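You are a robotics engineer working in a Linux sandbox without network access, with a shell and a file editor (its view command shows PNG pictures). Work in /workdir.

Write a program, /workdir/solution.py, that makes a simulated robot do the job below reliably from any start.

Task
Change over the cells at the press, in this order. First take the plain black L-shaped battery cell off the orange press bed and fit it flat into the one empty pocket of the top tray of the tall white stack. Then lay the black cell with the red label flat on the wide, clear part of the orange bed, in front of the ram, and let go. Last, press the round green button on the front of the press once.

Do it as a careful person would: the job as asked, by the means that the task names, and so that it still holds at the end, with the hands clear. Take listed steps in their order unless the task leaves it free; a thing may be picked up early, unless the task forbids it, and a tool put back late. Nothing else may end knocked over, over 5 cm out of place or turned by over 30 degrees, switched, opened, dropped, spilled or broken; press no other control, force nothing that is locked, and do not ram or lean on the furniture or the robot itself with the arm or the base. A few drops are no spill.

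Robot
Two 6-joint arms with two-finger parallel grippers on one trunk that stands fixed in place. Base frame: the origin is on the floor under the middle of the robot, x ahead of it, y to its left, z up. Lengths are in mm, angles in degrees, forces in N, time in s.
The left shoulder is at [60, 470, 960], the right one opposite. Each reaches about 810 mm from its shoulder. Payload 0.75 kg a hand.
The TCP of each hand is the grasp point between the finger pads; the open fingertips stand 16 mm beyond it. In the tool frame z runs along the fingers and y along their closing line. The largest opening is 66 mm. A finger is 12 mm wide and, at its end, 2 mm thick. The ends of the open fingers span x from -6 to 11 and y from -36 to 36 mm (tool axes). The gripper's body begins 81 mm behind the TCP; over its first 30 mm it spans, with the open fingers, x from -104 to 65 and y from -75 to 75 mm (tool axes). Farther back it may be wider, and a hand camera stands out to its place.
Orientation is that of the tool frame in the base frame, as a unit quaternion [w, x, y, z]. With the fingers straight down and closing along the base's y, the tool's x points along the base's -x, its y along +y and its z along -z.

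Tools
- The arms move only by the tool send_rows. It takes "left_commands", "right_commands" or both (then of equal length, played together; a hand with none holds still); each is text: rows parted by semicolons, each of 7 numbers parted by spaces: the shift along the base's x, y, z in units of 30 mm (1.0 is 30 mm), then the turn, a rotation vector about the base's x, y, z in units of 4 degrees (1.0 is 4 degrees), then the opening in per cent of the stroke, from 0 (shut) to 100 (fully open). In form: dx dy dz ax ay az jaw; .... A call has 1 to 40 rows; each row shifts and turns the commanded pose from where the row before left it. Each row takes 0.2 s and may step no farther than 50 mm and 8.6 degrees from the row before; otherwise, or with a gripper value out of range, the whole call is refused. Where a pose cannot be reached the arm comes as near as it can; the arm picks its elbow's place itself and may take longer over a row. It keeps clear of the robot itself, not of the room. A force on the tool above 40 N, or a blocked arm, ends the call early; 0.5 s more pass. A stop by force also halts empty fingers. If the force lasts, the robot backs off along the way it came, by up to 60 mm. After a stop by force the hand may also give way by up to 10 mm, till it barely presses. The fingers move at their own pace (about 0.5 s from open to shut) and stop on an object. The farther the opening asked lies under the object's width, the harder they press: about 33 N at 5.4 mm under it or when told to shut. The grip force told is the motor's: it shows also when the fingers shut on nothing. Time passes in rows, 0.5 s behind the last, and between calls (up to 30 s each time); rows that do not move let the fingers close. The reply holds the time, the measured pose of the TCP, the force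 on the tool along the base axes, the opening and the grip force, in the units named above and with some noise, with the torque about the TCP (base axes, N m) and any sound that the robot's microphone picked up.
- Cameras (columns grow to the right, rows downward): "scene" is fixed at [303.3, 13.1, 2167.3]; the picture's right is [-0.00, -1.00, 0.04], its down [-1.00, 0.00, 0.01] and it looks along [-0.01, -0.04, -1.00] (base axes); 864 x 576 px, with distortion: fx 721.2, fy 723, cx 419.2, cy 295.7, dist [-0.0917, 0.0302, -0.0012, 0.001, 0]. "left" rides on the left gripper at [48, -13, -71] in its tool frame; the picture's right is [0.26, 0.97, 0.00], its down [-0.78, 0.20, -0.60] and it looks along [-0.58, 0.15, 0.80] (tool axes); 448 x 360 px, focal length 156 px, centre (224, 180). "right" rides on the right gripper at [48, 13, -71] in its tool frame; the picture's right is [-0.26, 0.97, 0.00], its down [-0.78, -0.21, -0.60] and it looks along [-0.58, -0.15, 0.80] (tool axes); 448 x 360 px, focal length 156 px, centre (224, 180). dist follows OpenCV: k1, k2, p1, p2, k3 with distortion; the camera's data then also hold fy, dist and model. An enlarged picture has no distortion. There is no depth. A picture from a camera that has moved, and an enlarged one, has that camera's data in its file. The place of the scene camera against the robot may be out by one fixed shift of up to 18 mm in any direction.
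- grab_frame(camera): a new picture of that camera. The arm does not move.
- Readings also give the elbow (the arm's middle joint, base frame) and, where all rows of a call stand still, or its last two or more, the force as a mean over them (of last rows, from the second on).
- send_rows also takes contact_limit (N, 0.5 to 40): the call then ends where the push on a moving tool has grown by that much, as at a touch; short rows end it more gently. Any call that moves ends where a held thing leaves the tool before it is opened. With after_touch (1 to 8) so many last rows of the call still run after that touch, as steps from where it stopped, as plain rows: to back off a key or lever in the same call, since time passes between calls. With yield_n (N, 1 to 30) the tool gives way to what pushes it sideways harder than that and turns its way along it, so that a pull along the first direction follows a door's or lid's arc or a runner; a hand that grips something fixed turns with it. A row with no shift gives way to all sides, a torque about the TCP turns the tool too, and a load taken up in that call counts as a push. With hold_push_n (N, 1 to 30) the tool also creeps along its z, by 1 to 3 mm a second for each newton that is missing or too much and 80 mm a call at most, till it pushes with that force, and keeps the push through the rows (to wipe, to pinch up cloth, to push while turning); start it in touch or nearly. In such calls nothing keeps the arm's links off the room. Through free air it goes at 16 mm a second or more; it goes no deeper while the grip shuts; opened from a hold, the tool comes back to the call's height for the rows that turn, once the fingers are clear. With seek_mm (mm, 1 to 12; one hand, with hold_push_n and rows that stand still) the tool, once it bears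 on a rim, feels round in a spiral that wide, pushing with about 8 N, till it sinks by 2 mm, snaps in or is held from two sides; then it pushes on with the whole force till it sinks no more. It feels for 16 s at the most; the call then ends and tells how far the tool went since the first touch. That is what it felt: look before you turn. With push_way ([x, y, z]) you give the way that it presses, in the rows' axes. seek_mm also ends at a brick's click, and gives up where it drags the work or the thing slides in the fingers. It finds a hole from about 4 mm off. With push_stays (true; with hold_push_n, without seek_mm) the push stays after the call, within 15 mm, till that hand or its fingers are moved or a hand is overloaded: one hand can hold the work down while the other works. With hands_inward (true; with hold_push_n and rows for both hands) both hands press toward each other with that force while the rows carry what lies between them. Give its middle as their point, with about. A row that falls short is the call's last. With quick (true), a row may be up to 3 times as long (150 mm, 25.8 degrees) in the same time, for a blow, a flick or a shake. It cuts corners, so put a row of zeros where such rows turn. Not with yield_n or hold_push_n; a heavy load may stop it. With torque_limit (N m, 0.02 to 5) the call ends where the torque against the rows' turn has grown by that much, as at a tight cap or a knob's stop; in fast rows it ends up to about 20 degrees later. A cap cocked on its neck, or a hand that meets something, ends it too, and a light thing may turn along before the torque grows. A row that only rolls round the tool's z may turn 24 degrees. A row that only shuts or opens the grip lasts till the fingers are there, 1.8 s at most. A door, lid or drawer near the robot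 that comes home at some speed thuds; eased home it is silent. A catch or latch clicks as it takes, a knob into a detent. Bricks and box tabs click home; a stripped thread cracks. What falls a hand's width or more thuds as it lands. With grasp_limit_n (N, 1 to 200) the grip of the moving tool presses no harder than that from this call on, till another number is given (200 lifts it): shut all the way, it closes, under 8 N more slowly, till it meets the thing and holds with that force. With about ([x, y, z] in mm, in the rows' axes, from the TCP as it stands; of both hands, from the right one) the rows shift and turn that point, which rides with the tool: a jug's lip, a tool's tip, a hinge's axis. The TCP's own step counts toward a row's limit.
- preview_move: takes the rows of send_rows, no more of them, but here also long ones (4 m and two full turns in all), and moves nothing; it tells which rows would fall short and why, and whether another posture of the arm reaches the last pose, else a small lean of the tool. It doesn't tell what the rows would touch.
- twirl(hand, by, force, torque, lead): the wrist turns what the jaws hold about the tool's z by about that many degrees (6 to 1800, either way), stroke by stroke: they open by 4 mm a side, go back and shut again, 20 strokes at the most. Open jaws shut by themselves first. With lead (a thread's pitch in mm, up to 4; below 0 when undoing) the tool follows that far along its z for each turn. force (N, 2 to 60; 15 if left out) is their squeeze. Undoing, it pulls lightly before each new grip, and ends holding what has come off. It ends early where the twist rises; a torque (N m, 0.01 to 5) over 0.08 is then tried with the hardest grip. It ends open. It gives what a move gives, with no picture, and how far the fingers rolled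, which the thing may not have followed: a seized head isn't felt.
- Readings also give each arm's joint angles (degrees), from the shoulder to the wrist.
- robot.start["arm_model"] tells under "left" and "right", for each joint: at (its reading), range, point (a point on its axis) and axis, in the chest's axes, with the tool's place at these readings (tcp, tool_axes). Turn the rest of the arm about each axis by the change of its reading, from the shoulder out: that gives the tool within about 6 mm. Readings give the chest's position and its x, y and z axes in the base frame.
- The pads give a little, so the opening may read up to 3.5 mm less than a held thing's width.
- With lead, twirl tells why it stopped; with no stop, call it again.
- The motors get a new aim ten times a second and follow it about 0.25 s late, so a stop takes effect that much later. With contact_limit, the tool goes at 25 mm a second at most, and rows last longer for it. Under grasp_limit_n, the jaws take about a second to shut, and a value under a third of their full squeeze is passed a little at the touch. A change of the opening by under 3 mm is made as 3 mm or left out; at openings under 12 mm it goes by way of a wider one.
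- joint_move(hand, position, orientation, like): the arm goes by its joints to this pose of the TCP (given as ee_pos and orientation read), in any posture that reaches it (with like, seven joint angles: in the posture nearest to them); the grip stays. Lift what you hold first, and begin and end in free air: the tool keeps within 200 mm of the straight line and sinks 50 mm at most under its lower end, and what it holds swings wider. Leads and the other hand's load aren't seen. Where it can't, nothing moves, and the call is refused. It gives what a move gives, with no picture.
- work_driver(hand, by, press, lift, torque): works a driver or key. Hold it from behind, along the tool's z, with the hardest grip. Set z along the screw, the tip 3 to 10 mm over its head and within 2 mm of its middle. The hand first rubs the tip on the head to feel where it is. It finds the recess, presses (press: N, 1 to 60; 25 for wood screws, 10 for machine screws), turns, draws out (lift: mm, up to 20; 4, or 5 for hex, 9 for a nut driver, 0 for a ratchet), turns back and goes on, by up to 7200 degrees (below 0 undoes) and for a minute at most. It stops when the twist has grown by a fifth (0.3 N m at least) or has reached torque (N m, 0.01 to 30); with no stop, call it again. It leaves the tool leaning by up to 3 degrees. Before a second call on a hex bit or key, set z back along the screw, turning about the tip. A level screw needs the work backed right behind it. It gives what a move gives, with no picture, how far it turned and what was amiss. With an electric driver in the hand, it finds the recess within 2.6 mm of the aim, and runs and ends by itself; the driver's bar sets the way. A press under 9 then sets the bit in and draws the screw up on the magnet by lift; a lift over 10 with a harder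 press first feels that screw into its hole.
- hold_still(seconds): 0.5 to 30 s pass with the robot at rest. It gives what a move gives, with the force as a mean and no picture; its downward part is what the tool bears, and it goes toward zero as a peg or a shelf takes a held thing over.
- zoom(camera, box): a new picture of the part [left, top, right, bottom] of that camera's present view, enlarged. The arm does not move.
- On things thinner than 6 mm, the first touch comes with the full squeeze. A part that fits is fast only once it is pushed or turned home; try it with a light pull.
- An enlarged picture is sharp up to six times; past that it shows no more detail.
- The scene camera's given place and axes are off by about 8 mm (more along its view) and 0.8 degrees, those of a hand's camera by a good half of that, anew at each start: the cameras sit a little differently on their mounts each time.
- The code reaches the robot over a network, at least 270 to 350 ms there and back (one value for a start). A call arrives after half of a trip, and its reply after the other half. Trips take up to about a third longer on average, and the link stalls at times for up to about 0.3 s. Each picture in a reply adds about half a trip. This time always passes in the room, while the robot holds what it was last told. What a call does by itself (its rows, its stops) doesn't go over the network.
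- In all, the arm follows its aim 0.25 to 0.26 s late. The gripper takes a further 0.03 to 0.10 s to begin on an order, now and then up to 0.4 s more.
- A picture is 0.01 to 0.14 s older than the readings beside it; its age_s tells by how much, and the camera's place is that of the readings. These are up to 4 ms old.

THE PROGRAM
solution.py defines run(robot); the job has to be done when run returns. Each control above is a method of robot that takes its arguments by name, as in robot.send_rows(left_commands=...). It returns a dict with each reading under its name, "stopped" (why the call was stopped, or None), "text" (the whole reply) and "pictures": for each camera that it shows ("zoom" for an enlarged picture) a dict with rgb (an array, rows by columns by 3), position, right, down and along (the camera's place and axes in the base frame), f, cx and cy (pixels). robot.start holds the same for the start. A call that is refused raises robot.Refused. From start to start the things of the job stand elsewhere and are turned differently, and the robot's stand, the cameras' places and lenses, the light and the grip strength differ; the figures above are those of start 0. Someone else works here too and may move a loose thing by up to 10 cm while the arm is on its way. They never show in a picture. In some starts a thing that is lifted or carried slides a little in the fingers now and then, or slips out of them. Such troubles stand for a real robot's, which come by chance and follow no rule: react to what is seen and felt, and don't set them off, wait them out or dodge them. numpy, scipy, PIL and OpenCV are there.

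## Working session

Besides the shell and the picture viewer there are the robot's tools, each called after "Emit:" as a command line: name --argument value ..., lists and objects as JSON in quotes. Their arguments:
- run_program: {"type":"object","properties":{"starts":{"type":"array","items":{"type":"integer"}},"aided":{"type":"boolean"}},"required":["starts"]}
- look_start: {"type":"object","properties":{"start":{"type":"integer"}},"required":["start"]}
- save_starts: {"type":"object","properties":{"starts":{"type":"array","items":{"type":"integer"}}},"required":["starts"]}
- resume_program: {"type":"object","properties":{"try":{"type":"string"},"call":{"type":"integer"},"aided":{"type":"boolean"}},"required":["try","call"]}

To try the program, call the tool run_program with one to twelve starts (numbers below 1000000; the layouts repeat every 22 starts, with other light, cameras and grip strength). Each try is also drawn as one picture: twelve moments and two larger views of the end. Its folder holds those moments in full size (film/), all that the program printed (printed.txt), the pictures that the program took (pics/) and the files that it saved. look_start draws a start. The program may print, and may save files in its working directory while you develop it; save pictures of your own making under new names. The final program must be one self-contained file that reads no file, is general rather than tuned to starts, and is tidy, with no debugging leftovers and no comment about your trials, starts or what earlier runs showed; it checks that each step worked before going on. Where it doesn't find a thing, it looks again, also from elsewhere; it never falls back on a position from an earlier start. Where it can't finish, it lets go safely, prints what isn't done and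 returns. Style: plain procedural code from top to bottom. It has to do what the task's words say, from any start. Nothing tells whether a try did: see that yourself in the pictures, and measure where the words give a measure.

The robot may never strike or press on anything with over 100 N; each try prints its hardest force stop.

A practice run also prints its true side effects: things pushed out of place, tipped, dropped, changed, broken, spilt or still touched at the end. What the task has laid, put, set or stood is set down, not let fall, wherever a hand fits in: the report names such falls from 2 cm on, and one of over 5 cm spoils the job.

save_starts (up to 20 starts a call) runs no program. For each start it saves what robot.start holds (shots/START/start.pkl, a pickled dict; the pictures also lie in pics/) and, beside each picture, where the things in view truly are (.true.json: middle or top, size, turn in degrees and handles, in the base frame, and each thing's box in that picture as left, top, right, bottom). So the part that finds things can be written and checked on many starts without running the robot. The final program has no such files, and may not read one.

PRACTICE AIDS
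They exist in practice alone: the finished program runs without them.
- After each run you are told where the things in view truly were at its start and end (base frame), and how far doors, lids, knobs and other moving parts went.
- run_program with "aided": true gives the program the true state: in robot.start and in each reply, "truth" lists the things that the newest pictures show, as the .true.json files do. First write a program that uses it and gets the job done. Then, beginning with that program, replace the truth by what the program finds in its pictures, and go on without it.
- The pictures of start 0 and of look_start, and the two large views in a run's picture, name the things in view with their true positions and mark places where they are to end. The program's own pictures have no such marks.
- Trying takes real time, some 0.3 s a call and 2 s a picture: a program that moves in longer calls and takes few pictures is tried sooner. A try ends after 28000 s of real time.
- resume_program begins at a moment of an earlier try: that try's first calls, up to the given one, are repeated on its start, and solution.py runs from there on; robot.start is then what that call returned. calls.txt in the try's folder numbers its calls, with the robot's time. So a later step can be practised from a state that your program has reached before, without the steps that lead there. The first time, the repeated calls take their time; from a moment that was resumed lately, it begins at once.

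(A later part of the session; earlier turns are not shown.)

Emit:
run_program --starts '[10,7,9]' --aided true

```text
start 10: the program ran to its end; ended at 501 s after 268 calls; force stops 0; side effects: none; picture: runs/015_start10/film.png
truly, at the start (base frame, mm): battery cell middle [417.0, 66.0, 877.0], turned -15.0 degrees; top tray middle right pocket top [429.0, 251.0, 860.0], turned -89.0 degrees; red-flagged battery cell middle [390.0, -290.0, 762.0], turned -90.0 degrees; orange press bed top [425.0, 48.0, 875.0], turned -90.0 degrees; green press button middle [368.0, -60.0, 836.0], slid to -0.0 (shut 0.0, open 3.0); cell tabs middle [368.0, 219.0, 863.0], turned to 12.7 degrees (shut 0.0, open 20.0); cell tabs middle [457.0, 93.0, 878.0], turned to 18.0 degrees (shut 0.0, open 20.0); battery cell middle [330.0, 249.0, 862.0], turned -89.0 degrees; press ram middle [529.0, 0.0, 931.0], slid to 0.0 (shut 0.0, open 10.0); cell tray middle [426.0, 313.0, 861.0], turned -89.0 degrees; cell tabs middle [364.0, 343.0, 863.0], turned to 17.4 degrees (shut 0.0, open 20.0); cell tray middle [426.0, 313.0, 852.0], turned -89.0 degrees; battery cell middle [527.0, 253.0, 862.0], turned -89.0 degrees; cell tray middle [426.0, 313.0, 842.0], turned -89.0 degrees; cell tray middle [426.0, 313.0, 833.0], turned -89.0 degrees; battery cell middle [327.0, 373.0, 862.0], turned -88.0 degrees
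truly, at the end (base frame, mm): battery cell middle [425.0, 48.0, 877.0], turned -90.0 degrees; top tray middle right pocket top [429.0, 251.0, 860.0], turned -89.0 degrees; red-flagged battery cell middle [390.0, -290.0, 762.0], turned -90.0 degrees; orange press bed top [425.0, 48.0, 875.0], turned -90.0 degrees; green press button middle [368.0, -60.0, 836.0], slid to -0.0 (shut 0.0, open 3.0); cell tabs middle [462.0, 18.0, 878.0], turned to 16.6 degrees (shut 0.0, open 20.0); press ram middle [529.0, 0.0, 931.0], slid to 0.0 (shut 0.0, open 10.0); cell tabs middle [368.0, 219.0, 863.0], turned to 12.7 degrees (shut 0.0, open 20.0); press power switch middle [348.0, -70.0, 789.0], turned to 22.0 degrees (shut -22.0, open 22.0); battery cell middle [330.0, 249.0, 862.0], turned -89.0 degrees; battery cell middle [527.0, 253.0, 862.0], turned -89.0 degrees; cell tabs middle [565.0, 224.0, 863.0], turned to 16.5 degrees (shut 0.0, open 20.0); cell tray middle [426.0, 313.0, 861.0], turned -89.0 degrees; cell tray middle [426.0, 313.0, 852.0], turned -89.0 degrees; cell tray middle [426.0, 313.0, 842.0], turned -89.0 degrees; cell tray middle [426.0, 313.0, 833.0], turned -89.0 degrees
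truly, parts that move: green press button slides from 0 (shut) to 3 (open) mm: -0 at the start, -0 to -0 on the way, -0 at the end; cell tabs turns from 0 (shut) to 20 (open) degrees: 12.7 at the start, 12.7 to 12.7 on the way, 12.7 at the end; cell tabs turns from 0 (shut) to 20 (open) degrees: 18 at the start, 18 to 18 on the way, 18 at the end; press ram slides from 0 (shut) to 10 (open) mm: 0 at the start, 0 to 0 on the way, 0 at the end; cell tabs turns from 0 (shut) to 20 (open) degrees: 17.4 at the start, 17.4 to 17.4 on the way, 17.4 at the end; press power switch turns from -22 (shut) to 22 (open) degrees: 22 at the start, 22 to 22 on the way, 22 at the end; cell tabs turns from 0 (shut) to 20 (open) degrees: 17.4 at the start, 17.4 to 17.4 on the way, 17.4 at the end; cell tabs turns from 0 (shut) to 20 (open) degrees: 16.5 at the start, 16.5 to 16.5 on the way, 16.5 at the end
0 (180, 0, 0) held dist 574 t 49.0 [[-0.1, 0.6, -0.0], [-0.1, -0.0, -0.9], [-0.1, 0.0, -0.6], [-0.1, -0.0, -0.8], [-0.1, -0.0, -0.7], [-0.1, -0.1, -0.8]]
1 (0, 8, -4.5) held dist 576 t 39.9 [[-0.1, 0.3, 0.1], [-0.1, 0.3, 0.0], [-0.1, 0.3, 0.1], [-0.2, 0.3, 0.0], [-0.1, 0.3, 0.1], [-0.1, 0.3, 0.0]]
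2 (0, 8, 0) held dist 597 t 40.0 [[0.0, 0.1, 0.2], [-0.0, 0.2, 0.1], [0.0, 0.1, 0.3], [-0.1, -0.3, 2.3], [-0.0, -0.5, 2.8], [-0.1, -0.2, 2.1]]
3 (0, 8, 0) held dist 548 t 39.6 [[-0.1, 0.1, 0.2], [-0.2, 0.3, -0.1], [-0.1, 0.3, -0.1], [-0.2, 0.3, 0.0], [-0.2, 0.2, 0.2], [-0.2, 0.3, -0.1]]
4 (0, 8, 0) held dist 585 t 39.7 [[-0.1, 0.2, 0.0], [-0.1, 0.2, -0.0], [-0.1, -1.0, 3.2], [-0.1, 0.3, 0.6], [-0.0, -0.5, 2.2], [-0.1, 0.0, 1.1]]
5 (0, 8, 0) held dist 593 t 40.1 [[-0.1, 0.2, 0.0], [-0.2, 0.2, -0.0], [-0.1, 0.1, 0.2], [-0.2, 0.5, 1.4], [-0.3, -0.8, 3.8], [-0.2, 0.5, 1.8]]

start 7: the program ran to its end; ended at 367 s after 209 calls; force stops 0; side effects: none; picture: runs/015_start7/film.png
truly, at the start (base frame, mm): battery cell middle [418.0, 12.0, 877.0], turned -95.0 degrees; top tray middle right pocket top [429.0, 201.0, 860.0], turned -89.0 degrees; red-flagged battery cell middle [390.0, -340.0, 762.0], turned -90.0 degrees; orange press bed top [425.0, -2.0, 875.0], turned -90.0 degrees; green press button middle [368.0, -110.0, 836.0], slid to -0.0 (shut 0.0, open 3.0); cell tabs middle [368.0, 169.0, 863.0], turned to 12.7 degrees (shut 0.0, open 20.0); battery cell middle [330.0, 199.0, 862.0], turned -89.0 degrees; cell tabs middle [452.0, -22.0, 878.0], turned to 18.0 degrees (shut 0.0, open 20.0); counter reset button middle [371.0, -58.0, 836.0], slid to -0.0 (shut 0.0, open 2.0); press ram middle [529.0, -50.0, 931.0], slid to 0.0 (shut 0.0, open 10.0); cell tray middle [426.0, 263.0, 861.0], turned -89.0 degrees; cell tabs middle [364.0, 293.0, 863.0], turned to 17.4 degrees (shut 0.0, open 20.0); battery cell middle [528.0, 203.0, 862.0], turned -89.0 degrees; cell tray middle [426.0, 263.0, 852.0], turned -89.0 degrees; cell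 tray middle [426.0, 263.0, 842.0], turned -89.0 degrees; cell tray middle [426.0, 263.0, 833.0], turned -89.0 degrees
truly, at the end (base frame, mm): battery cell middle [424.0, -2.0, 877.0], turned -91.0 degrees; top tray middle right pocket top [429.0, 201.0, 860.0], turned -89.0 degrees; red-flagged battery cell middle [390.0, -340.0, 762.0], turned -90.0 degrees; orange press bed top [425.0, -2.0, 875.0], turned -90.0 degrees; green press button middle [368.0, -110.0, 836.0], slid to -0.0 (shut 0.0, open 3.0); cell tabs middle [460.0, -33.0, 878.0], turned to 16.5 degrees (shut 0.0, open 20.0); counter reset button middle [371.0, -58.0, 836.0], slid to -0.0 (shut 0.0, open 2.0); press ram middle [529.0, -50.0, 931.0], slid to 0.0 (shut 0.0, open 10.0); cell tabs middle [368.0, 169.0, 863.0], turned to 12.7 degrees (shut 0.0, open 20.0); press power switch middle [348.0, -120.0, 789.0], turned to 22.0 degrees (shut -22.0, open 22.0); battery cell middle [330.0, 199.0, 862.0], turned -89.0 degrees; battery cell middle [528.0, 203.0, 862.0], turned -89.0 degrees; cell tray middle [426.0, 263.0, 861.0], turned -89.0 degrees; cell tray middle [426.0, 263.0, 852.0], turned -89.0 degrees; cell tray middle [426.0, 263.0, 842.0], turned -89.0 degrees; cell tray middle [426.0, 263.0, 833.0], turned -89.0 degrees
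truly, parts that move: green press button slides from 0 (shut) to 3 (open) mm: -0 at the start, -0 to -0 on the way, -0 at the end; cell tabs turns from 0 (shut) to 20 (open) degrees: 12.7 at the start, 12.7 to 12.7 on the way, 12.7 at the end; cell tabs turns from 0 (shut) to 20 (open) degrees: 18 at the start, 18 to 18 on the way, 18 at the end; counter reset button slides from 0 (shut) to 2 (open) mm: -0 at the start, -0 to -0 on the way, -0 at the end; press ram slides from 0 (shut) to 10 (open) mm: 0 at the start, 0 to 0 on the way, 0 at the end; cell tabs turns from 0 (shut) to 20 (open) degrees: 17.4 at the start, 17.4 to 17.4 on the way, 17.4 at the end; cell tabs turns from 0 (shut) to 20 (open) degrees: -0 at the start, -0 to -0 on the way, -0 at the end; press power switch turns from -22 (shut) to 22 (open) degrees: 22 at the start, 22 to 22 on the way, 22 at the end
0 (0, 8, 0) held dist 606 t 38.3 [[-0.2, 0.1, 0.2], [-0.2, 0.4, -0.6], [-0.2, 0.1, 0.1], [-0.2, 0.4, -0.6], [-0.1, 0.1, 0.1], [-0.2, 0.1, -0.1]]
1 (0, 8, 0) pick failed 66.0
2 (0, 8, 0) pick failed 66.0
3 (0, 8, 0) held dist 593 t 38.1 [[-0.2, -0.1, 0.3], [-0.2, 0.4, -0.7], [-0.1, 0.0, 0.3], [-0.2, 0.4, -0.6], [-0.2, -2.0, 2.8], [-0.2, 0.2, -1.6]]
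4 (0, 8, 0) held dist 606 t 38.4 [[0.1, 3.8, -6.4], [-0.4, 0.6, -0.6], [-0.3, -1.1, 2.4], [-0.2, 0.9, -1.2], [-0.3, -1.0, 2.5], [-0.1, 0.6, -0.7]]
5 (0, 8, 0) held dist 588 t 38.3 [[-0.1, 0.9, -1.5], [-0.3, 0.5, -0.8], [-0.2, 0.2, -0.0], [-0.2, 0.7, -1.2], [-0.1, 0.1, -0.0], [-0.2, 0.5, -0.2]]

start 9: the program ran to its end; ended at 514 s after 290 calls; force stops 4, the hardest at 50 N; side effects: none; picture: runs/015_start9/film.png
truly, at the start (base frame, mm): battery cell middle [447.0, 58.0, 877.0], turned -135.0 degrees; top tray middle right pocket top [429.0, 251.0, 860.0], turned -89.0 degrees; red-flagged battery cell middle [390.0, -290.0, 762.0], turned -90.0 degrees; orange press bed top [425.0, 48.0, 875.0], turned -90.0 degrees; green press button middle [368.0, -60.0, 836.0], slid to -0.0 (shut 0.0, open 3.0); cell tabs middle [368.0, 219.0, 863.0], turned to 12.7 degrees (shut 0.0, open 20.0); battery cell middle [330.0, 249.0, 862.0], turned -89.0 degrees; cell tabs middle [451.0, 10.0, 878.0], turned to 18.0 degrees (shut 0.0, open 20.0); cell tabs middle [364.0, 343.0, 863.0], turned to 17.4 degrees (shut 0.0, open 20.0); cell tray middle [426.0, 313.0, 861.0], turned -89.0 degrees; cell tray middle [426.0, 313.0, 852.0], turned -89.0 degrees; press ram middle [529.0, 0.0, 931.0], slid to 0.0 (shut 0.0, open 10.0); battery cell middle [327.0, 373.0, 862.0], turned -88.0 degrees; cell tray middle [426.0, 313.0, 842.0], turned -89.0 degrees; battery cell middle [527.0, 253.0, 862.0], turned -89.0 degrees; cell tray middle [426.0, 313.0, 833.0], turned -89.0 degrees
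truly, at the end (base frame, mm): battery cell middle [423.0, 48.0, 877.0], turned -90.0 degrees; top tray middle right pocket top [429.0, 251.0, 860.0], turned -89.0 degrees; red-flagged battery cell middle [390.0, -290.0, 762.0], turned -90.0 degrees; orange press bed top [425.0, 48.0, 875.0], turned -90.0 degrees; green press button middle [368.0, -60.0, 836.0], slid to -0.0 (shut 0.0, open 3.0); cell tabs middle [460.0, 17.0, 878.0], turned to 16.5 degrees (shut 0.0, open 20.0); press ram middle [529.0, 0.0, 931.0], slid to 0.0 (shut 0.0, open 10.0); cell tabs middle [368.0, 219.0, 863.0], turned to 12.7 degrees (shut 0.0, open 20.0); press power switch middle [348.0, -70.0, 789.0], turned to 22.0 degrees (shut -22.0, open 22.0); battery cell middle [330.0, 249.0, 862.0], turned -89.0 degrees; battery cell middle [527.0, 253.0, 862.0], turned -89.0 degrees; cell tray middle [426.0, 313.0, 861.0], turned -89.0 degrees; cell tray middle [426.0, 313.0, 852.0], turned -89.0 degrees; cell tray middle [426.0, 313.0, 842.0], turned -89.0 degrees; cell tray middle [426.0, 313.0, 833.0], turned -89.0 degrees; cell tray middle [426.0, 313.0, 823.0], turned -89.0 degrees
truly, parts that move: green press button slides from 0 (shut) to 3 (open) mm: -0 at the start, -0 to -0 on the way, -0 at the end; cell tabs turns from 0 (shut) to 20 (open) degrees: 12.7 at the start, 12.7 to 12.7 on the way, 12.7 at the end; cell tabs turns from 0 (shut) to 20 (open) degrees: 18 at the start, 18 to 18 on the way, 18 at the end; cell tabs turns from 0 (shut) to 20 (open) degrees: 17.4 at the start, 17.4 to 17.4 on the way, 17.4 at the end; press ram slides from 0 (shut) to 10 (open) mm: 0 at the start, 0 to 0 on the way, 0 at the end; press power switch turns from -22 (shut) to 22 (open) degrees: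 22 at the start, 22 to 22 on the way, 22 at the end; cell tabs turns from 0 (shut) to 20 (open) degrees: 17.4 at the start, 17.4 to 17.4 on the way, 17.4 at the end; cell tabs turns from 0 (shut) to 20 (open) degrees: 16.5 at the start, 16.5 to 16.5 on the way, 16.5 at the end
0 (0, -15, -9) held dist 479 t 43.5 [None, [2.1, 0.1, -9.5], None, [2.5, -0.0, -9.6], None, [1.8, 0.3, -10.1]]
1 (0, 8, 0) held dist 637 t 39.6 [[-1.2, 0.5, -0.6], [-1.3, 0.6, -1.1], [-1.2, 0.5, -0.8], [-1.3, 0.5, -1.3], [-1.4, -1.3, 2.3], [-1.2, 0.1, -0.8]]
2 (0, 8, 0) held dist 595 t 39.0 [[-0.4, 0.1, 0.2], [-0.5, 0.2, -0.1], [-0.4, 0.1, 0.2], [-0.5, 0.1, 0.1], [-0.4, 0.1, 0.2], [-0.5, 0.1, 0.2]]
3 (0, 8, -4.5) held dist 591 t 38.8 [[-1.0, -0.1, 0.3], [-1.1, -0.0, -0.0], [-1.0, -0.2, 0.3], [-1.1, -0.1, 0.2], [-1.0, -0.2, 0.4], [-1.1, 0.0, -0.1]]
4 (0, 8, 0) held dist 585 t 38.8 [[-0.0, 0.0, 0.1], [0.0, 0.0, -0.0], [-0.1, -2.1, 4.1], [-0.1, -0.3, 0.7], [-0.2, -1.8, 3.7], [0.0, 0.1, -0.3]]
5 (0, 8, 0) held dist 590 t 38.5 [[-0.2, 0.3, -0.1], [-0.3, 0.3, -0.3], [-0.2, 0.2, 0.0], [-0.3, 0.2, -0.2], [-0.3, -0.7, 2.5], [-0.4, -0.1, 1.4]]
```

```bash
cd /workdir; cat > solution.py <<'E'
def run(robot):
    def show(t, r): print(t, r['clock'], r['right_ee_pos'], r['right_grip_width'], r['stopped'])
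    for k in range(6):
        r = robot.send_rows(right_commands=';'.join(['0 %g 0 0 0 0 0' % (0.6 if k % 2 else -0.6)] * 4)); show('across', r)
        if r['stopped']: return
    for k in range(16):
        r = robot.send_rows(right_commands=';'.join(['0 0 0.15 0 0 0 0'] * 2)); show('up', r)
        if r['stopped']: return
E
```

```text
(no output)
```

Emit:
resume_program --try "013_start10" --call 128

```text
start 10: the program ran to its end; ended at 351 s after 12 calls; force stops 0; side effects: cell spare was dropped, not set down; picture: runs/016_start10/film.png
truly, at the start (base frame, mm): battery cell middle [417.0, 66.0, 877.0], turned -15.0 degrees; top tray middle right pocket top [429.0, 251.0, 860.0], turned -89.0 degrees; red-flagged battery cell middle [390.0, -290.0, 762.0], turned -90.0 degrees; orange press bed top [425.0, 48.0, 875.0], turned -90.0 degrees; green press button middle [368.0, -60.0, 836.0], slid to -0.0 (shut 0.0, open 3.0); cell tabs middle [368.0, 219.0, 863.0], turned to 12.7 degrees (shut 0.0, open 20.0); cell tabs middle [457.0, 93.0, 878.0], turned to 18.0 degrees (shut 0.0, open 20.0); battery cell middle [330.0, 249.0, 862.0], turned -89.0 degrees; press ram middle [529.0, 0.0, 931.0], slid to 0.0 (shut 0.0, open 10.0); cell tray middle [426.0, 313.0, 861.0], turned -89.0 degrees; cell tabs middle [364.0, 343.0, 863.0], turned to 17.4 degrees (shut 0.0, open 20.0); cell tray middle [426.0, 313.0, 852.0], turned -89.0 degrees; battery cell middle [527.0, 253.0, 862.0], turned -89.0 degrees; cell tray middle [426.0, 313.0, 842.0], turned -89.0 degrees; cell tray middle [426.0, 313.0, 833.0], turned -89.0 degrees; battery cell middle [327.0, 373.0, 862.0], turned -88.0 degrees
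truly, at the end (base frame, mm): battery cell middle [428.0, 250.0, 862.0], turned -89.0 degrees; top tray middle right pocket top [430.0, 251.0, 860.0], turned -89.0 degrees; red-flagged battery cell middle [428.0, -250.0, 766.0], turned -99.0 degrees; orange press bed top [425.0, 48.0, 875.0], turned -90.0 degrees; cell tabs middle [459.0, -286.0, 766.0], turned to 30.8 degrees (shut 0.0, open 20.0); caliper slider middle [484.0, -386.0, 769.0], slid to 4.0 (shut 0.0, open 190.0); caliper power key middle [460.0, -401.0, 775.0], slid to -0.0 (shut 0.0, open 1.0); digital caliper middle [393.0, -389.0, 763.0], turned -167.0 degrees; press power switch middle [348.0, -70.0, 789.0], turned to 22.0 degrees (shut -22.0, open 22.0); battery cell middle [327.0, 373.0, 862.0], turned -88.0 degrees; battery cell middle [426.0, 375.0, 862.0], turned -88.0 degrees; cell tabs middle [365.0, 343.0, 863.0], turned to 17.4 degrees (shut 0.0, open 20.0); press ram middle [529.0, 0.0, 931.0], slid to 0.0 (shut 0.0, open 10.0); parts bin middle [718.0, -294.0, 854.0], turned -90.0 degrees; cell tabs middle [464.0, 345.0, 863.0], turned to 17.3 degrees (shut 0.0, open 20.0); parts bin middle [718.0, -294.0, 792.0], turned -90.0 degrees
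truly, parts that move: green press button slides from 0 (shut) to 3 (open) mm: -0 at the start, -0 to -0 on the way, -0 at the end; cell tabs turns from 0 (shut) to 20 (open) degrees: 12.7 at the start, 12.7 to 12.7 on the way, 12.7 at the end; cell tabs turns from 0 (shut) to 20 (open) degrees: 18 at the start, 18 to 18 on the way, 18 at the end; press ram slides from 0 (shut) to 10 (open) mm: 0 at the start, 0 to 0 on the way, 0 at the end; cell tabs turns from 0 (shut) to 20 (open) degrees: 17.4 at the start, 17.4 to 17.4 on the way, 17.4 at the end; caliper slider slides from 0 (shut) to 190 (open) mm: 4 at the start, 4 to 4 on the way, 4 at the end; press power switch turns from -22 (shut) to 22 (open) degrees: 22 at the start, 22 to 22 on the way, 22 at the end; cell tabs turns from 0 (shut) to 20 (open) degrees: 17.4 at the start, 17.4 to 17.4 on the way, 17.4 at the end
across 333.5 [423.5, -336.5, 818.3] 35.0 None
across 335.2 [420.7, -266.3, 826.8] 35.0 None
across 336.9 [424.3, -334.3, 817.7] 35.0 None
across 338.7 [421.8, -267.2, 827.5] 35.0 None
across 340.3 [425.0, -336.0, 818.7] 35.0 None
across 342.0 [422.9, -267.4, 827.0] 35.0 None
up 343.4 [421.8, -267.6, 826.6] 35.0 None
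up 344.7 [420.0, -268.1, 830.9] 35.0 None
up 346.0 [419.8, -267.9, 840.7] 35.0 None
up 347.4 [419.3, -268.3, 849.6] 35.0 None
up 348.6 [420.8, -267.6, 858.3] 35.0 None
up 350.7 [420.8, -267.2, 869.2] 0.0 stopped in row 2 (right hand): the held thing left the tool; the commanded pose is now the measured one
```

```bash
cd /workdir; ls; ls src dev runs; wc -l src/*.py; cat src/10_head.py src/20_arm.py
```

```text
dev
pics
runs
shots
solution.py
src
start0
v
dev:
R.npy
base.py
build.py
core.py
grid.py
mont.py
mountL.npy
off.py
replay.py
sh.npy
sub.py
sum.py
summ.py
t1.py
t10.py
t11.py
t12.py
t13.py
t14.py
t15.py
t16.py
t17.py
t18.py
t2.py
t3.py
t4.py
t5.py
t6.py
t7.py
t8.py
t9.py
trayfits.pkl
util.py
vis0.py
wrap.py
x1.py
x2.py
x3.py

runs:
003_start1
004_start1
005_start2
005_start7
006_start0
006_start3
007_start0
008_start0
009_start3
010_start0
011_start1
012_start0
012_start2
012_start8
012_start9
013_start1
013_start10
013_start11
013_start12
013_start3
013_start4
013_start5
013_start6
013_start7
013_start9
014_start10
015_start10
015_start7
015_start9
016_start10

src:
10_head.py
20_arm.py
30_vis.py
40_find.py
50_do.py
60_button.py
70_run.py
  122 src/10_head.py
  196 src/20_arm.py
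  193 src/30_vis.py
  158 src/40_find.py
  154 src/50_do.py
   90 src/60_button.py
   42 src/70_run.py
  955 total
"""Cell changeover at the press.

The left hand moves the plain cell from the press bed into the empty tray pocket, the right
hand lays the red-label cell on the bed and then presses the green button once.

The scene camera finds the things roughly. The arms' readings are some degrees off, so each
hand then measures its own place by fitting known outlines in its camera's pictures.
Poses are 4 x 4 matrices; lengths are in mm and angles in degrees.
"""
import cv2
import numpy as np
from numpy.linalg import inv, norm
from scipy.optimize import least_squares
from scipy.spatial.transform import Rotation

# Heights of the surfaces that a cell can lie on, and the area in which things are sought.
LEVEL = {"bed": 875.0, "tray": 860.0, "bench": 760.0}
WORK_MIDDLE = [420.0, 0.0]
WORK_REACH = 520.0

# A cell, seen from above in its own frame: x along the long arm, the tabs toward +y.
CELL = np.array([[10.4, 28.7], [10.4, 5.6], [-49, 5.6], [-49, -30.5], [49, -30.5], [49, 28.7]])
CELL_RIMS = (1.9, 3.5)
CELL_HULL = np.array([[x, y, z] for x, y in [(-49, -31), (49, -31), (49, 44), (11, 44), (-49, 6)]
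                      for z in (0, 5)])
LABEL = np.array([[x, y, 4] for x in range(-28, -1, 2) for y in range(-19, -6, 2)])
GRIP_POINT = np.array([0.0, -12.5, 1.5])
GRIP_WIDTH = 36.0

# The tray's pockets about its middle, turned like the cells in them.
POCKETS = np.array([[x, y, 0.0] for x in (-62, 62) for y in (-99, 0, 99)])
STACK_BOX = ([-132, -165, -100], [132, 165, 7])

# The press, in a frame on the middle of its bed's top, x toward the ram.
BED = np.array([[-68, -117], [68, -117], [68, 117], [-68, 117], [-68, -117]])
BED_THICK = 10.0
CLEAR_SPOT = np.array([0.0, 48.0, 0.0])
CLEAR_REACH = 62.0
PRESS_BOXES = [([74, -123, -115], [170, 123, 131]), ([96, -30, 131], [170, 60, 190]),
               ([-46, -57, 0], [68, -19, 15]), ([-68, -117, -65], [74, 117, 0]),
               ([-77, -130, -115], [74, 130, -63])]

# The green button on the press. In its own frame x points up and z out of its face;
# the stroke counter is given in that frame, and so is the lean of the hand that presses it.
BUTTON = np.array([-61.0, -60.0, -39.0])
BUTTON_RADIUS = 10.9
COUNTER = ([-14, 72, -6], [14, 134, -6])
BUTTON_LEAN = -28

# The hand, in its tool frame. Finger points are for the +y finger with the jaws shut.
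STROKE = 66.0
TIP = np.array([3.0, 0.0, 16.0])
TIP_HALF_WIDTH = 4.9
FINGER_EDGES = [([8.2, 2.8, 14.5], [12.3, 11.8, -6], [1, 1, 0], 14),
                ([5.9, 0, 16], [0.1, 0, 16], [0, -1, 1], 8),
                ([-2.6, 0.15, 14], [-12.7, 2.95, -14], [-1, -1, 0], 14)]
FINGER_HULL = np.array([[7.9, 0, 16], [7.9, 2.1, 16], [-1.9, 0, 16], [-1.9, 2.1, 16], [16, 0, -27],
                        [18, 34, -32], [-18, 0, -27], [-18, 30, -27], [22, 36, -62], [22, 0, -62],
                        [-24, 0, -62], [-24, 36, -62]])
HAND_BOXES = [([-24, -75, -100], [24, 75, -81]), ([-104, -23, -128], [-60, 23, -83]),
              ([38, -27, -95], [66, 27, -68]), ([-22, -69, -81], [22, 69, -30]),
              ([-35, -35, -200], [35, 35, -100])]
HAND_POINTS = np.array([[x, y, z] for a, b in HAND_BOXES for x in np.linspace(a[0], b[0], 3)
                        for y in np.linspace(a[1], b[1], 7) for z in np.linspace(a[2], b[2], 3)])

# The arm: which of the seven readings are joints, how far each joint's command has to lead
# it before it moves, and the least bend of the elbow at which the arm still steers well.
JOINTS = [0, 1, 3, 4, 5, 6]
FRICTION_LEAD = np.array([0.17, 1.05, 0.42, 0.1, 0.18, 0.1])
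LEAST_ELBOW = 36.0
EASING = (0.45, 0.75, 0.92, 1.0)

# How high over a surface the hand travels and takes its last wide look.
HOVER = 35.0


# ---------------------------------------------------------------- poses

def pose(shift=(0, 0, 0), turn=(0, 0, 0)):
    """The pose with this position and this rotation vector."""
    result = np.eye(4)
    result[:3, :3] = Rotation.from_rotvec(turn, degrees=True).as_matrix()
    result[:3, 3] = shift
    return result


def apply(frame, points):
    return np.asarray(points, float) @ frame[:3, :3].T + frame[:3, 3]


def difference(start, end):
    """The shift and the rotation vector, in base axes, that lead from one pose to another."""
    turn = Rotation.from_matrix(end[:3, :3] @ start[:3, :3].T).as_rotvec(degrees=True)
    return np.concatenate([end[:3, 3] - start[:3, 3], turn])


def displaced(frame, change):
    """The pose shifted and turned about its own origin, in base axes."""
    result = pose(frame[:3, 3] + change[:3], change[3:])
    result[:3, :3] = result[:3, :3] @ frame[:3, :3]
    return result


def raised(frame, height):
    return pose([0, 0, height]) @ frame


def yawed(frame, angle):
    return displaced(frame, [0, 0, 0, 0, 0, angle])


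def heading(frame):
    """How far a pose is turned about the vertical, told by its y axis."""
    return np.degrees(np.arctan2(-frame[0, 1], frame[1, 1]))


def hand_pose(tip, yaw, lean=0.0):
    """Fingers down with their tips at a point. At yaw 0 the camera is on the robot's side;
    a positive lean tips the hand about its closing line toward the camera's side."""
    return pose(tip, [0, 0, yaw]) @ pose(turn=[0, 180 - lean, 0]) @ pose(-TIP)


# ---------------------------------------------------------------- arms

def make_arm(robot, hand, obstacles):
    """All that is known of one arm. 'error' leads from its read pose to its true one."""
    start = robot.start
    model = start["arm_model"][hand]
    chest = np.eye(4)
    chest[:3, :3] = np.transpose(start["chest axes"])
    chest[:3, 3] = start["chest position"]
    axes = np.array(model["axis"])[JOINTS] @ chest[:3, :3].T
    arm = {"robot": robot, "hand": hand, "reply": start, "side": 1 if hand == "left" else -1,
           "axes": axes / norm(axes, axis=1, keepdims=True),
           "pivots": apply(chest, np.array(model["point"])[JOINTS]),
           "zero": np.array(model["at"])[JOINTS], "range": np.array(model["range"])[JOINTS],
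           "lead": np.zeros(6), "error": np.zeros(6), "opening": STROKE, "calibrated": False,
           "obstacles": obstacles, "sounds": ""}
    arm["home"] = read_pose(arm)
    arm["mount"] = inv(arm["home"]) @ camera_pose(start["pictures"][hand])
    return arm


def reading(arm, name):
    return np.array(arm["reply"][f"{arm['hand']}_{name}"], float)


def read_pose(arm):
    result = pose(reading(arm, "ee_pos"))
    result[:3, :3] = Rotation.from_quat(np.roll(reading(arm, "orientation"), -1)).as_matrix()
    return result


def true_pose(arm):
    return displaced(read_pose(arm), arm["error"])


def bearing(arm, point):
    """The direction in which a point lies from the arm's shoulder."""
    return np.degrees(np.arctan2(point[1] - arm["pivots"][0, 1], point[0] - arm["pivots"][0, 0]))


def forward(arm, angles):
    """The tool's pose at these joint angles, and its change per degree of each joint."""
    turns = Rotation.from_rotvec(arm["axes"] * (angles - arm["zero"])[:, None], degrees=True)
    frame, axes, pivots = np.eye(4), [], []
    for axis, pivot, turn in zip(arm["axes"], arm["pivots"], turns.as_matrix()):
        axes.append(frame[:3, :3] @ axis)
        pivots.append(apply(frame, pivot))
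        joint = np.eye(4)
        joint[:3, :3], joint[:3, 3] = turn, pivot - turn @ pivot
        frame = frame @ joint
    frame = frame @ arm["home"]
    sweep = np.radians(np.cross(axes, frame[:3, 3] - pivots))
    return frame, np.hstack([sweep, axes]).T


def solve(arm, goal, angles):
    """Joint angles, near the given ones, that bring the read pose as near the goal as can be."""
    low, high = arm["range"].T + [[3], [-3]]
    low[2], low[5], high[5] = LEAST_ELBOW - 15, -np.inf, np.inf
    for _ in range(15):
        frame, rates = forward(arm, angles)
        change = np.linalg.lstsq(rates, difference(frame, goal), rcond=1e-4)[0]
        last, angles = angles, np.clip(angles + change / max(1, abs(change).max() / 30), low, high)
        if abs(angles - last).max() < 0.02:
            break
    return angles


def joints(arm):
    return solve(arm, read_pose(arm), reading(arm, "joint angles")[JOINTS])


def posture(arm, goal):
    """The joint angles for a true pose, elbow up and with the wrist's roll within a half turn."""
    goal = displaced(goal, -arm["error"])
    waist = -arm["side"] * bearing(arm, goal[:3, 3])
    angles = solve(arm, goal, np.array([waist, 20, 80, 0, 80, waist + arm["side"] * heading(goal)]))
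    angles[5] = (angles[5] + 180) % 360 - 180
    return angles


def within_reach(arm, goal):
    """The pose, drawn toward the shoulder as far as the arm's length demands."""
    way = (arm["pivots"][0] - goal[:3, 3]) * [1, 1, 0]
    for _ in range(25):
        if posture(arm, goal)[2] >= LEAST_ELBOW:
            break
        goal = pose(8 * way / norm(way)) @ goal
    return goal


def trace(arm, goals):
    """The joint angles along straight lines through true poses. The hand turns about the
    vertical, so that what it holds stays level, and the way round that the wrist allows."""
    here, path = read_pose(arm), [joints(arm)]
    for goal in goals:
        end = displaced(goal, -arm["error"])
        travel = posture(arm, goal) - path[-1]
        yaw = heading(end) - heading(here)
        yaw += 360 * round((arm["side"] * (travel[5] - travel[0]) - yaw) / 360)
        change = difference(here, yawed(end, -yaw))
        count = int(max(norm(change[:3]) / 25, (norm(change[3:]) + abs(yaw)) / 7)) + 1
        for part in np.arange(1, count + 1) / count:
            path.append(solve(arm, yawed(displaced(here, part * change), part * yaw), path[-1]))
        here = end
    return path


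def send(arm, steps, **options):
    """Play steps (shift and rotation vector); returns why the robot stopped, or None."""
    rows = []
    for change in steps:
        count = int(max(norm(change[:3]) / 48, norm(change[3:]) / 8.4)) + 1
        numbers = [*change[:3] / count / 30, *change[3:] / count / 4, 100 * arm["opening"] / STROKE]
        rows += [" ".join(f"{number:.4f}" for number in numbers)] * count
    for first in range(0, len(rows), 40):
        options[arm["hand"] + "_commands"] = ";".join(rows[first:first + 40])
        arm["reply"] = arm["robot"].send_rows(**options)
        arm["sounds"] += " ".join(line for line in arm["reply"]["text"].split("\n") if "heard" in line)
        if arm["reply"]["stopped"]:
            return arm["reply"]["stopped"]
    return None


def move(arm, *goals, touch=False):
    """Go through true poses, leading each joint by its friction; returns why it stopped, or None.
    With 'touch' the last pose may lie behind a surface, on which the hand then rests."""
    path, lead = trace(arm, goals), arm["lead"]
    path[-1:] = [path[-2] + part * (path[-1] - path[-2]) for part in EASING]
    aims = [forward(arm, path[0] + lead)[0]]
    for last, angles in zip(path, path[1:]):
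        lead = np.clip(lead + 20 * (angles - last), -FRICTION_LEAD, FRICTION_LEAD)
        aims.append(forward(arm, angles + lead)[0])
    stopped = send(arm, [difference(*pair) for pair in zip(aims, aims[1:])] + [np.zeros(6)] * 2)
    reached = joints(arm)
    arm["lead"] = lead + path[-1] - reached
    if stopped:
        arm["lead"] = np.zeros(6)
    elif not touch:
        stuck = np.clip(arm["lead"], -FRICTION_LEAD, FRICTION_LEAD)
        arm["lead"] = np.where(abs(reached - path[0]) > 0.3, lead, stuck)
    return stopped


def clearance(arm, tool):
    """The least distance between the hand's body and the obstacles found so far."""
    least = np.inf
    for frame, low, high in arm["obstacles"]:
        points = apply(inv(frame) @ tool, HAND_POINTS)
        gap = np.maximum(low - points, points - high)
        least = min(least, (norm(np.maximum(gap, 0), axis=1) + np.minimum(gap.max(1), 0)).min())
    return least


def strain(arm, angles):
    """0 for an easy posture; it grows near obstacles and near the limits of the joints."""
    tool = displaced(forward(arm, angles)[0], arm["error"])
    return (max(0, 12 - clearance(arm, tool)) ** 2 / 4 + max(0, LEAST_ELBOW + 8 - angles[2]) ** 2 / 8
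            + max(0, abs(angles[5]) - 155) ** 2 / 8)


def travel(arm, goal):
    """Go up, across and down to a pose, turning at the end of the way that has more room."""
    here, best = true_pose(arm), None
    for rise in (0, 40, 80):
        top = max(here[2, 3], goal[2, 3]) + rise
        start, end = raised(here, top - here[2, 3]), raised(goal, top - goal[2, 3])
        for place, turn in ((end, start), (start, end)):
            corner = turn.copy()
            corner[:3, 3] = place[:3, 3]
            goals = [within_reach(arm, point) for point in (start, corner, end)] + [goal]
            cost = max(strain(arm, angles) for angles in trace(arm, goals)) + rise / 20
            if best is None or cost < best[0]:
                best = cost, goals
        if best[0] < rise / 20 + 2:
            break
    return move(arm, *best[1])


def set_opening(arm, opening):
    arm["opening"] = opening
    send(arm, [np.zeros(6)] * 3)


def holding(arm):
    return arm["opening"] < GRIP_WIDTH and abs(reading(arm, "grip_width") - GRIP_WIDTH + 1.5) < 5


def park(arm):
    """Lift the hand and take it out to its side, clear of the work and of the scene camera's view."""
    here, rest = true_pose(arm), hand_pose([330, 540 * arm["side"], 1060], 0)
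    if norm(here[:3, 3] - rest[:3, 3]) > 60:
        lifted = within_reach(arm, raised(here, max(0, 1000 - here[2, 3])))
        move(arm, lifted, pose(rest[:3, 3] - lifted[:3, 3]) @ lifted, rest)
```

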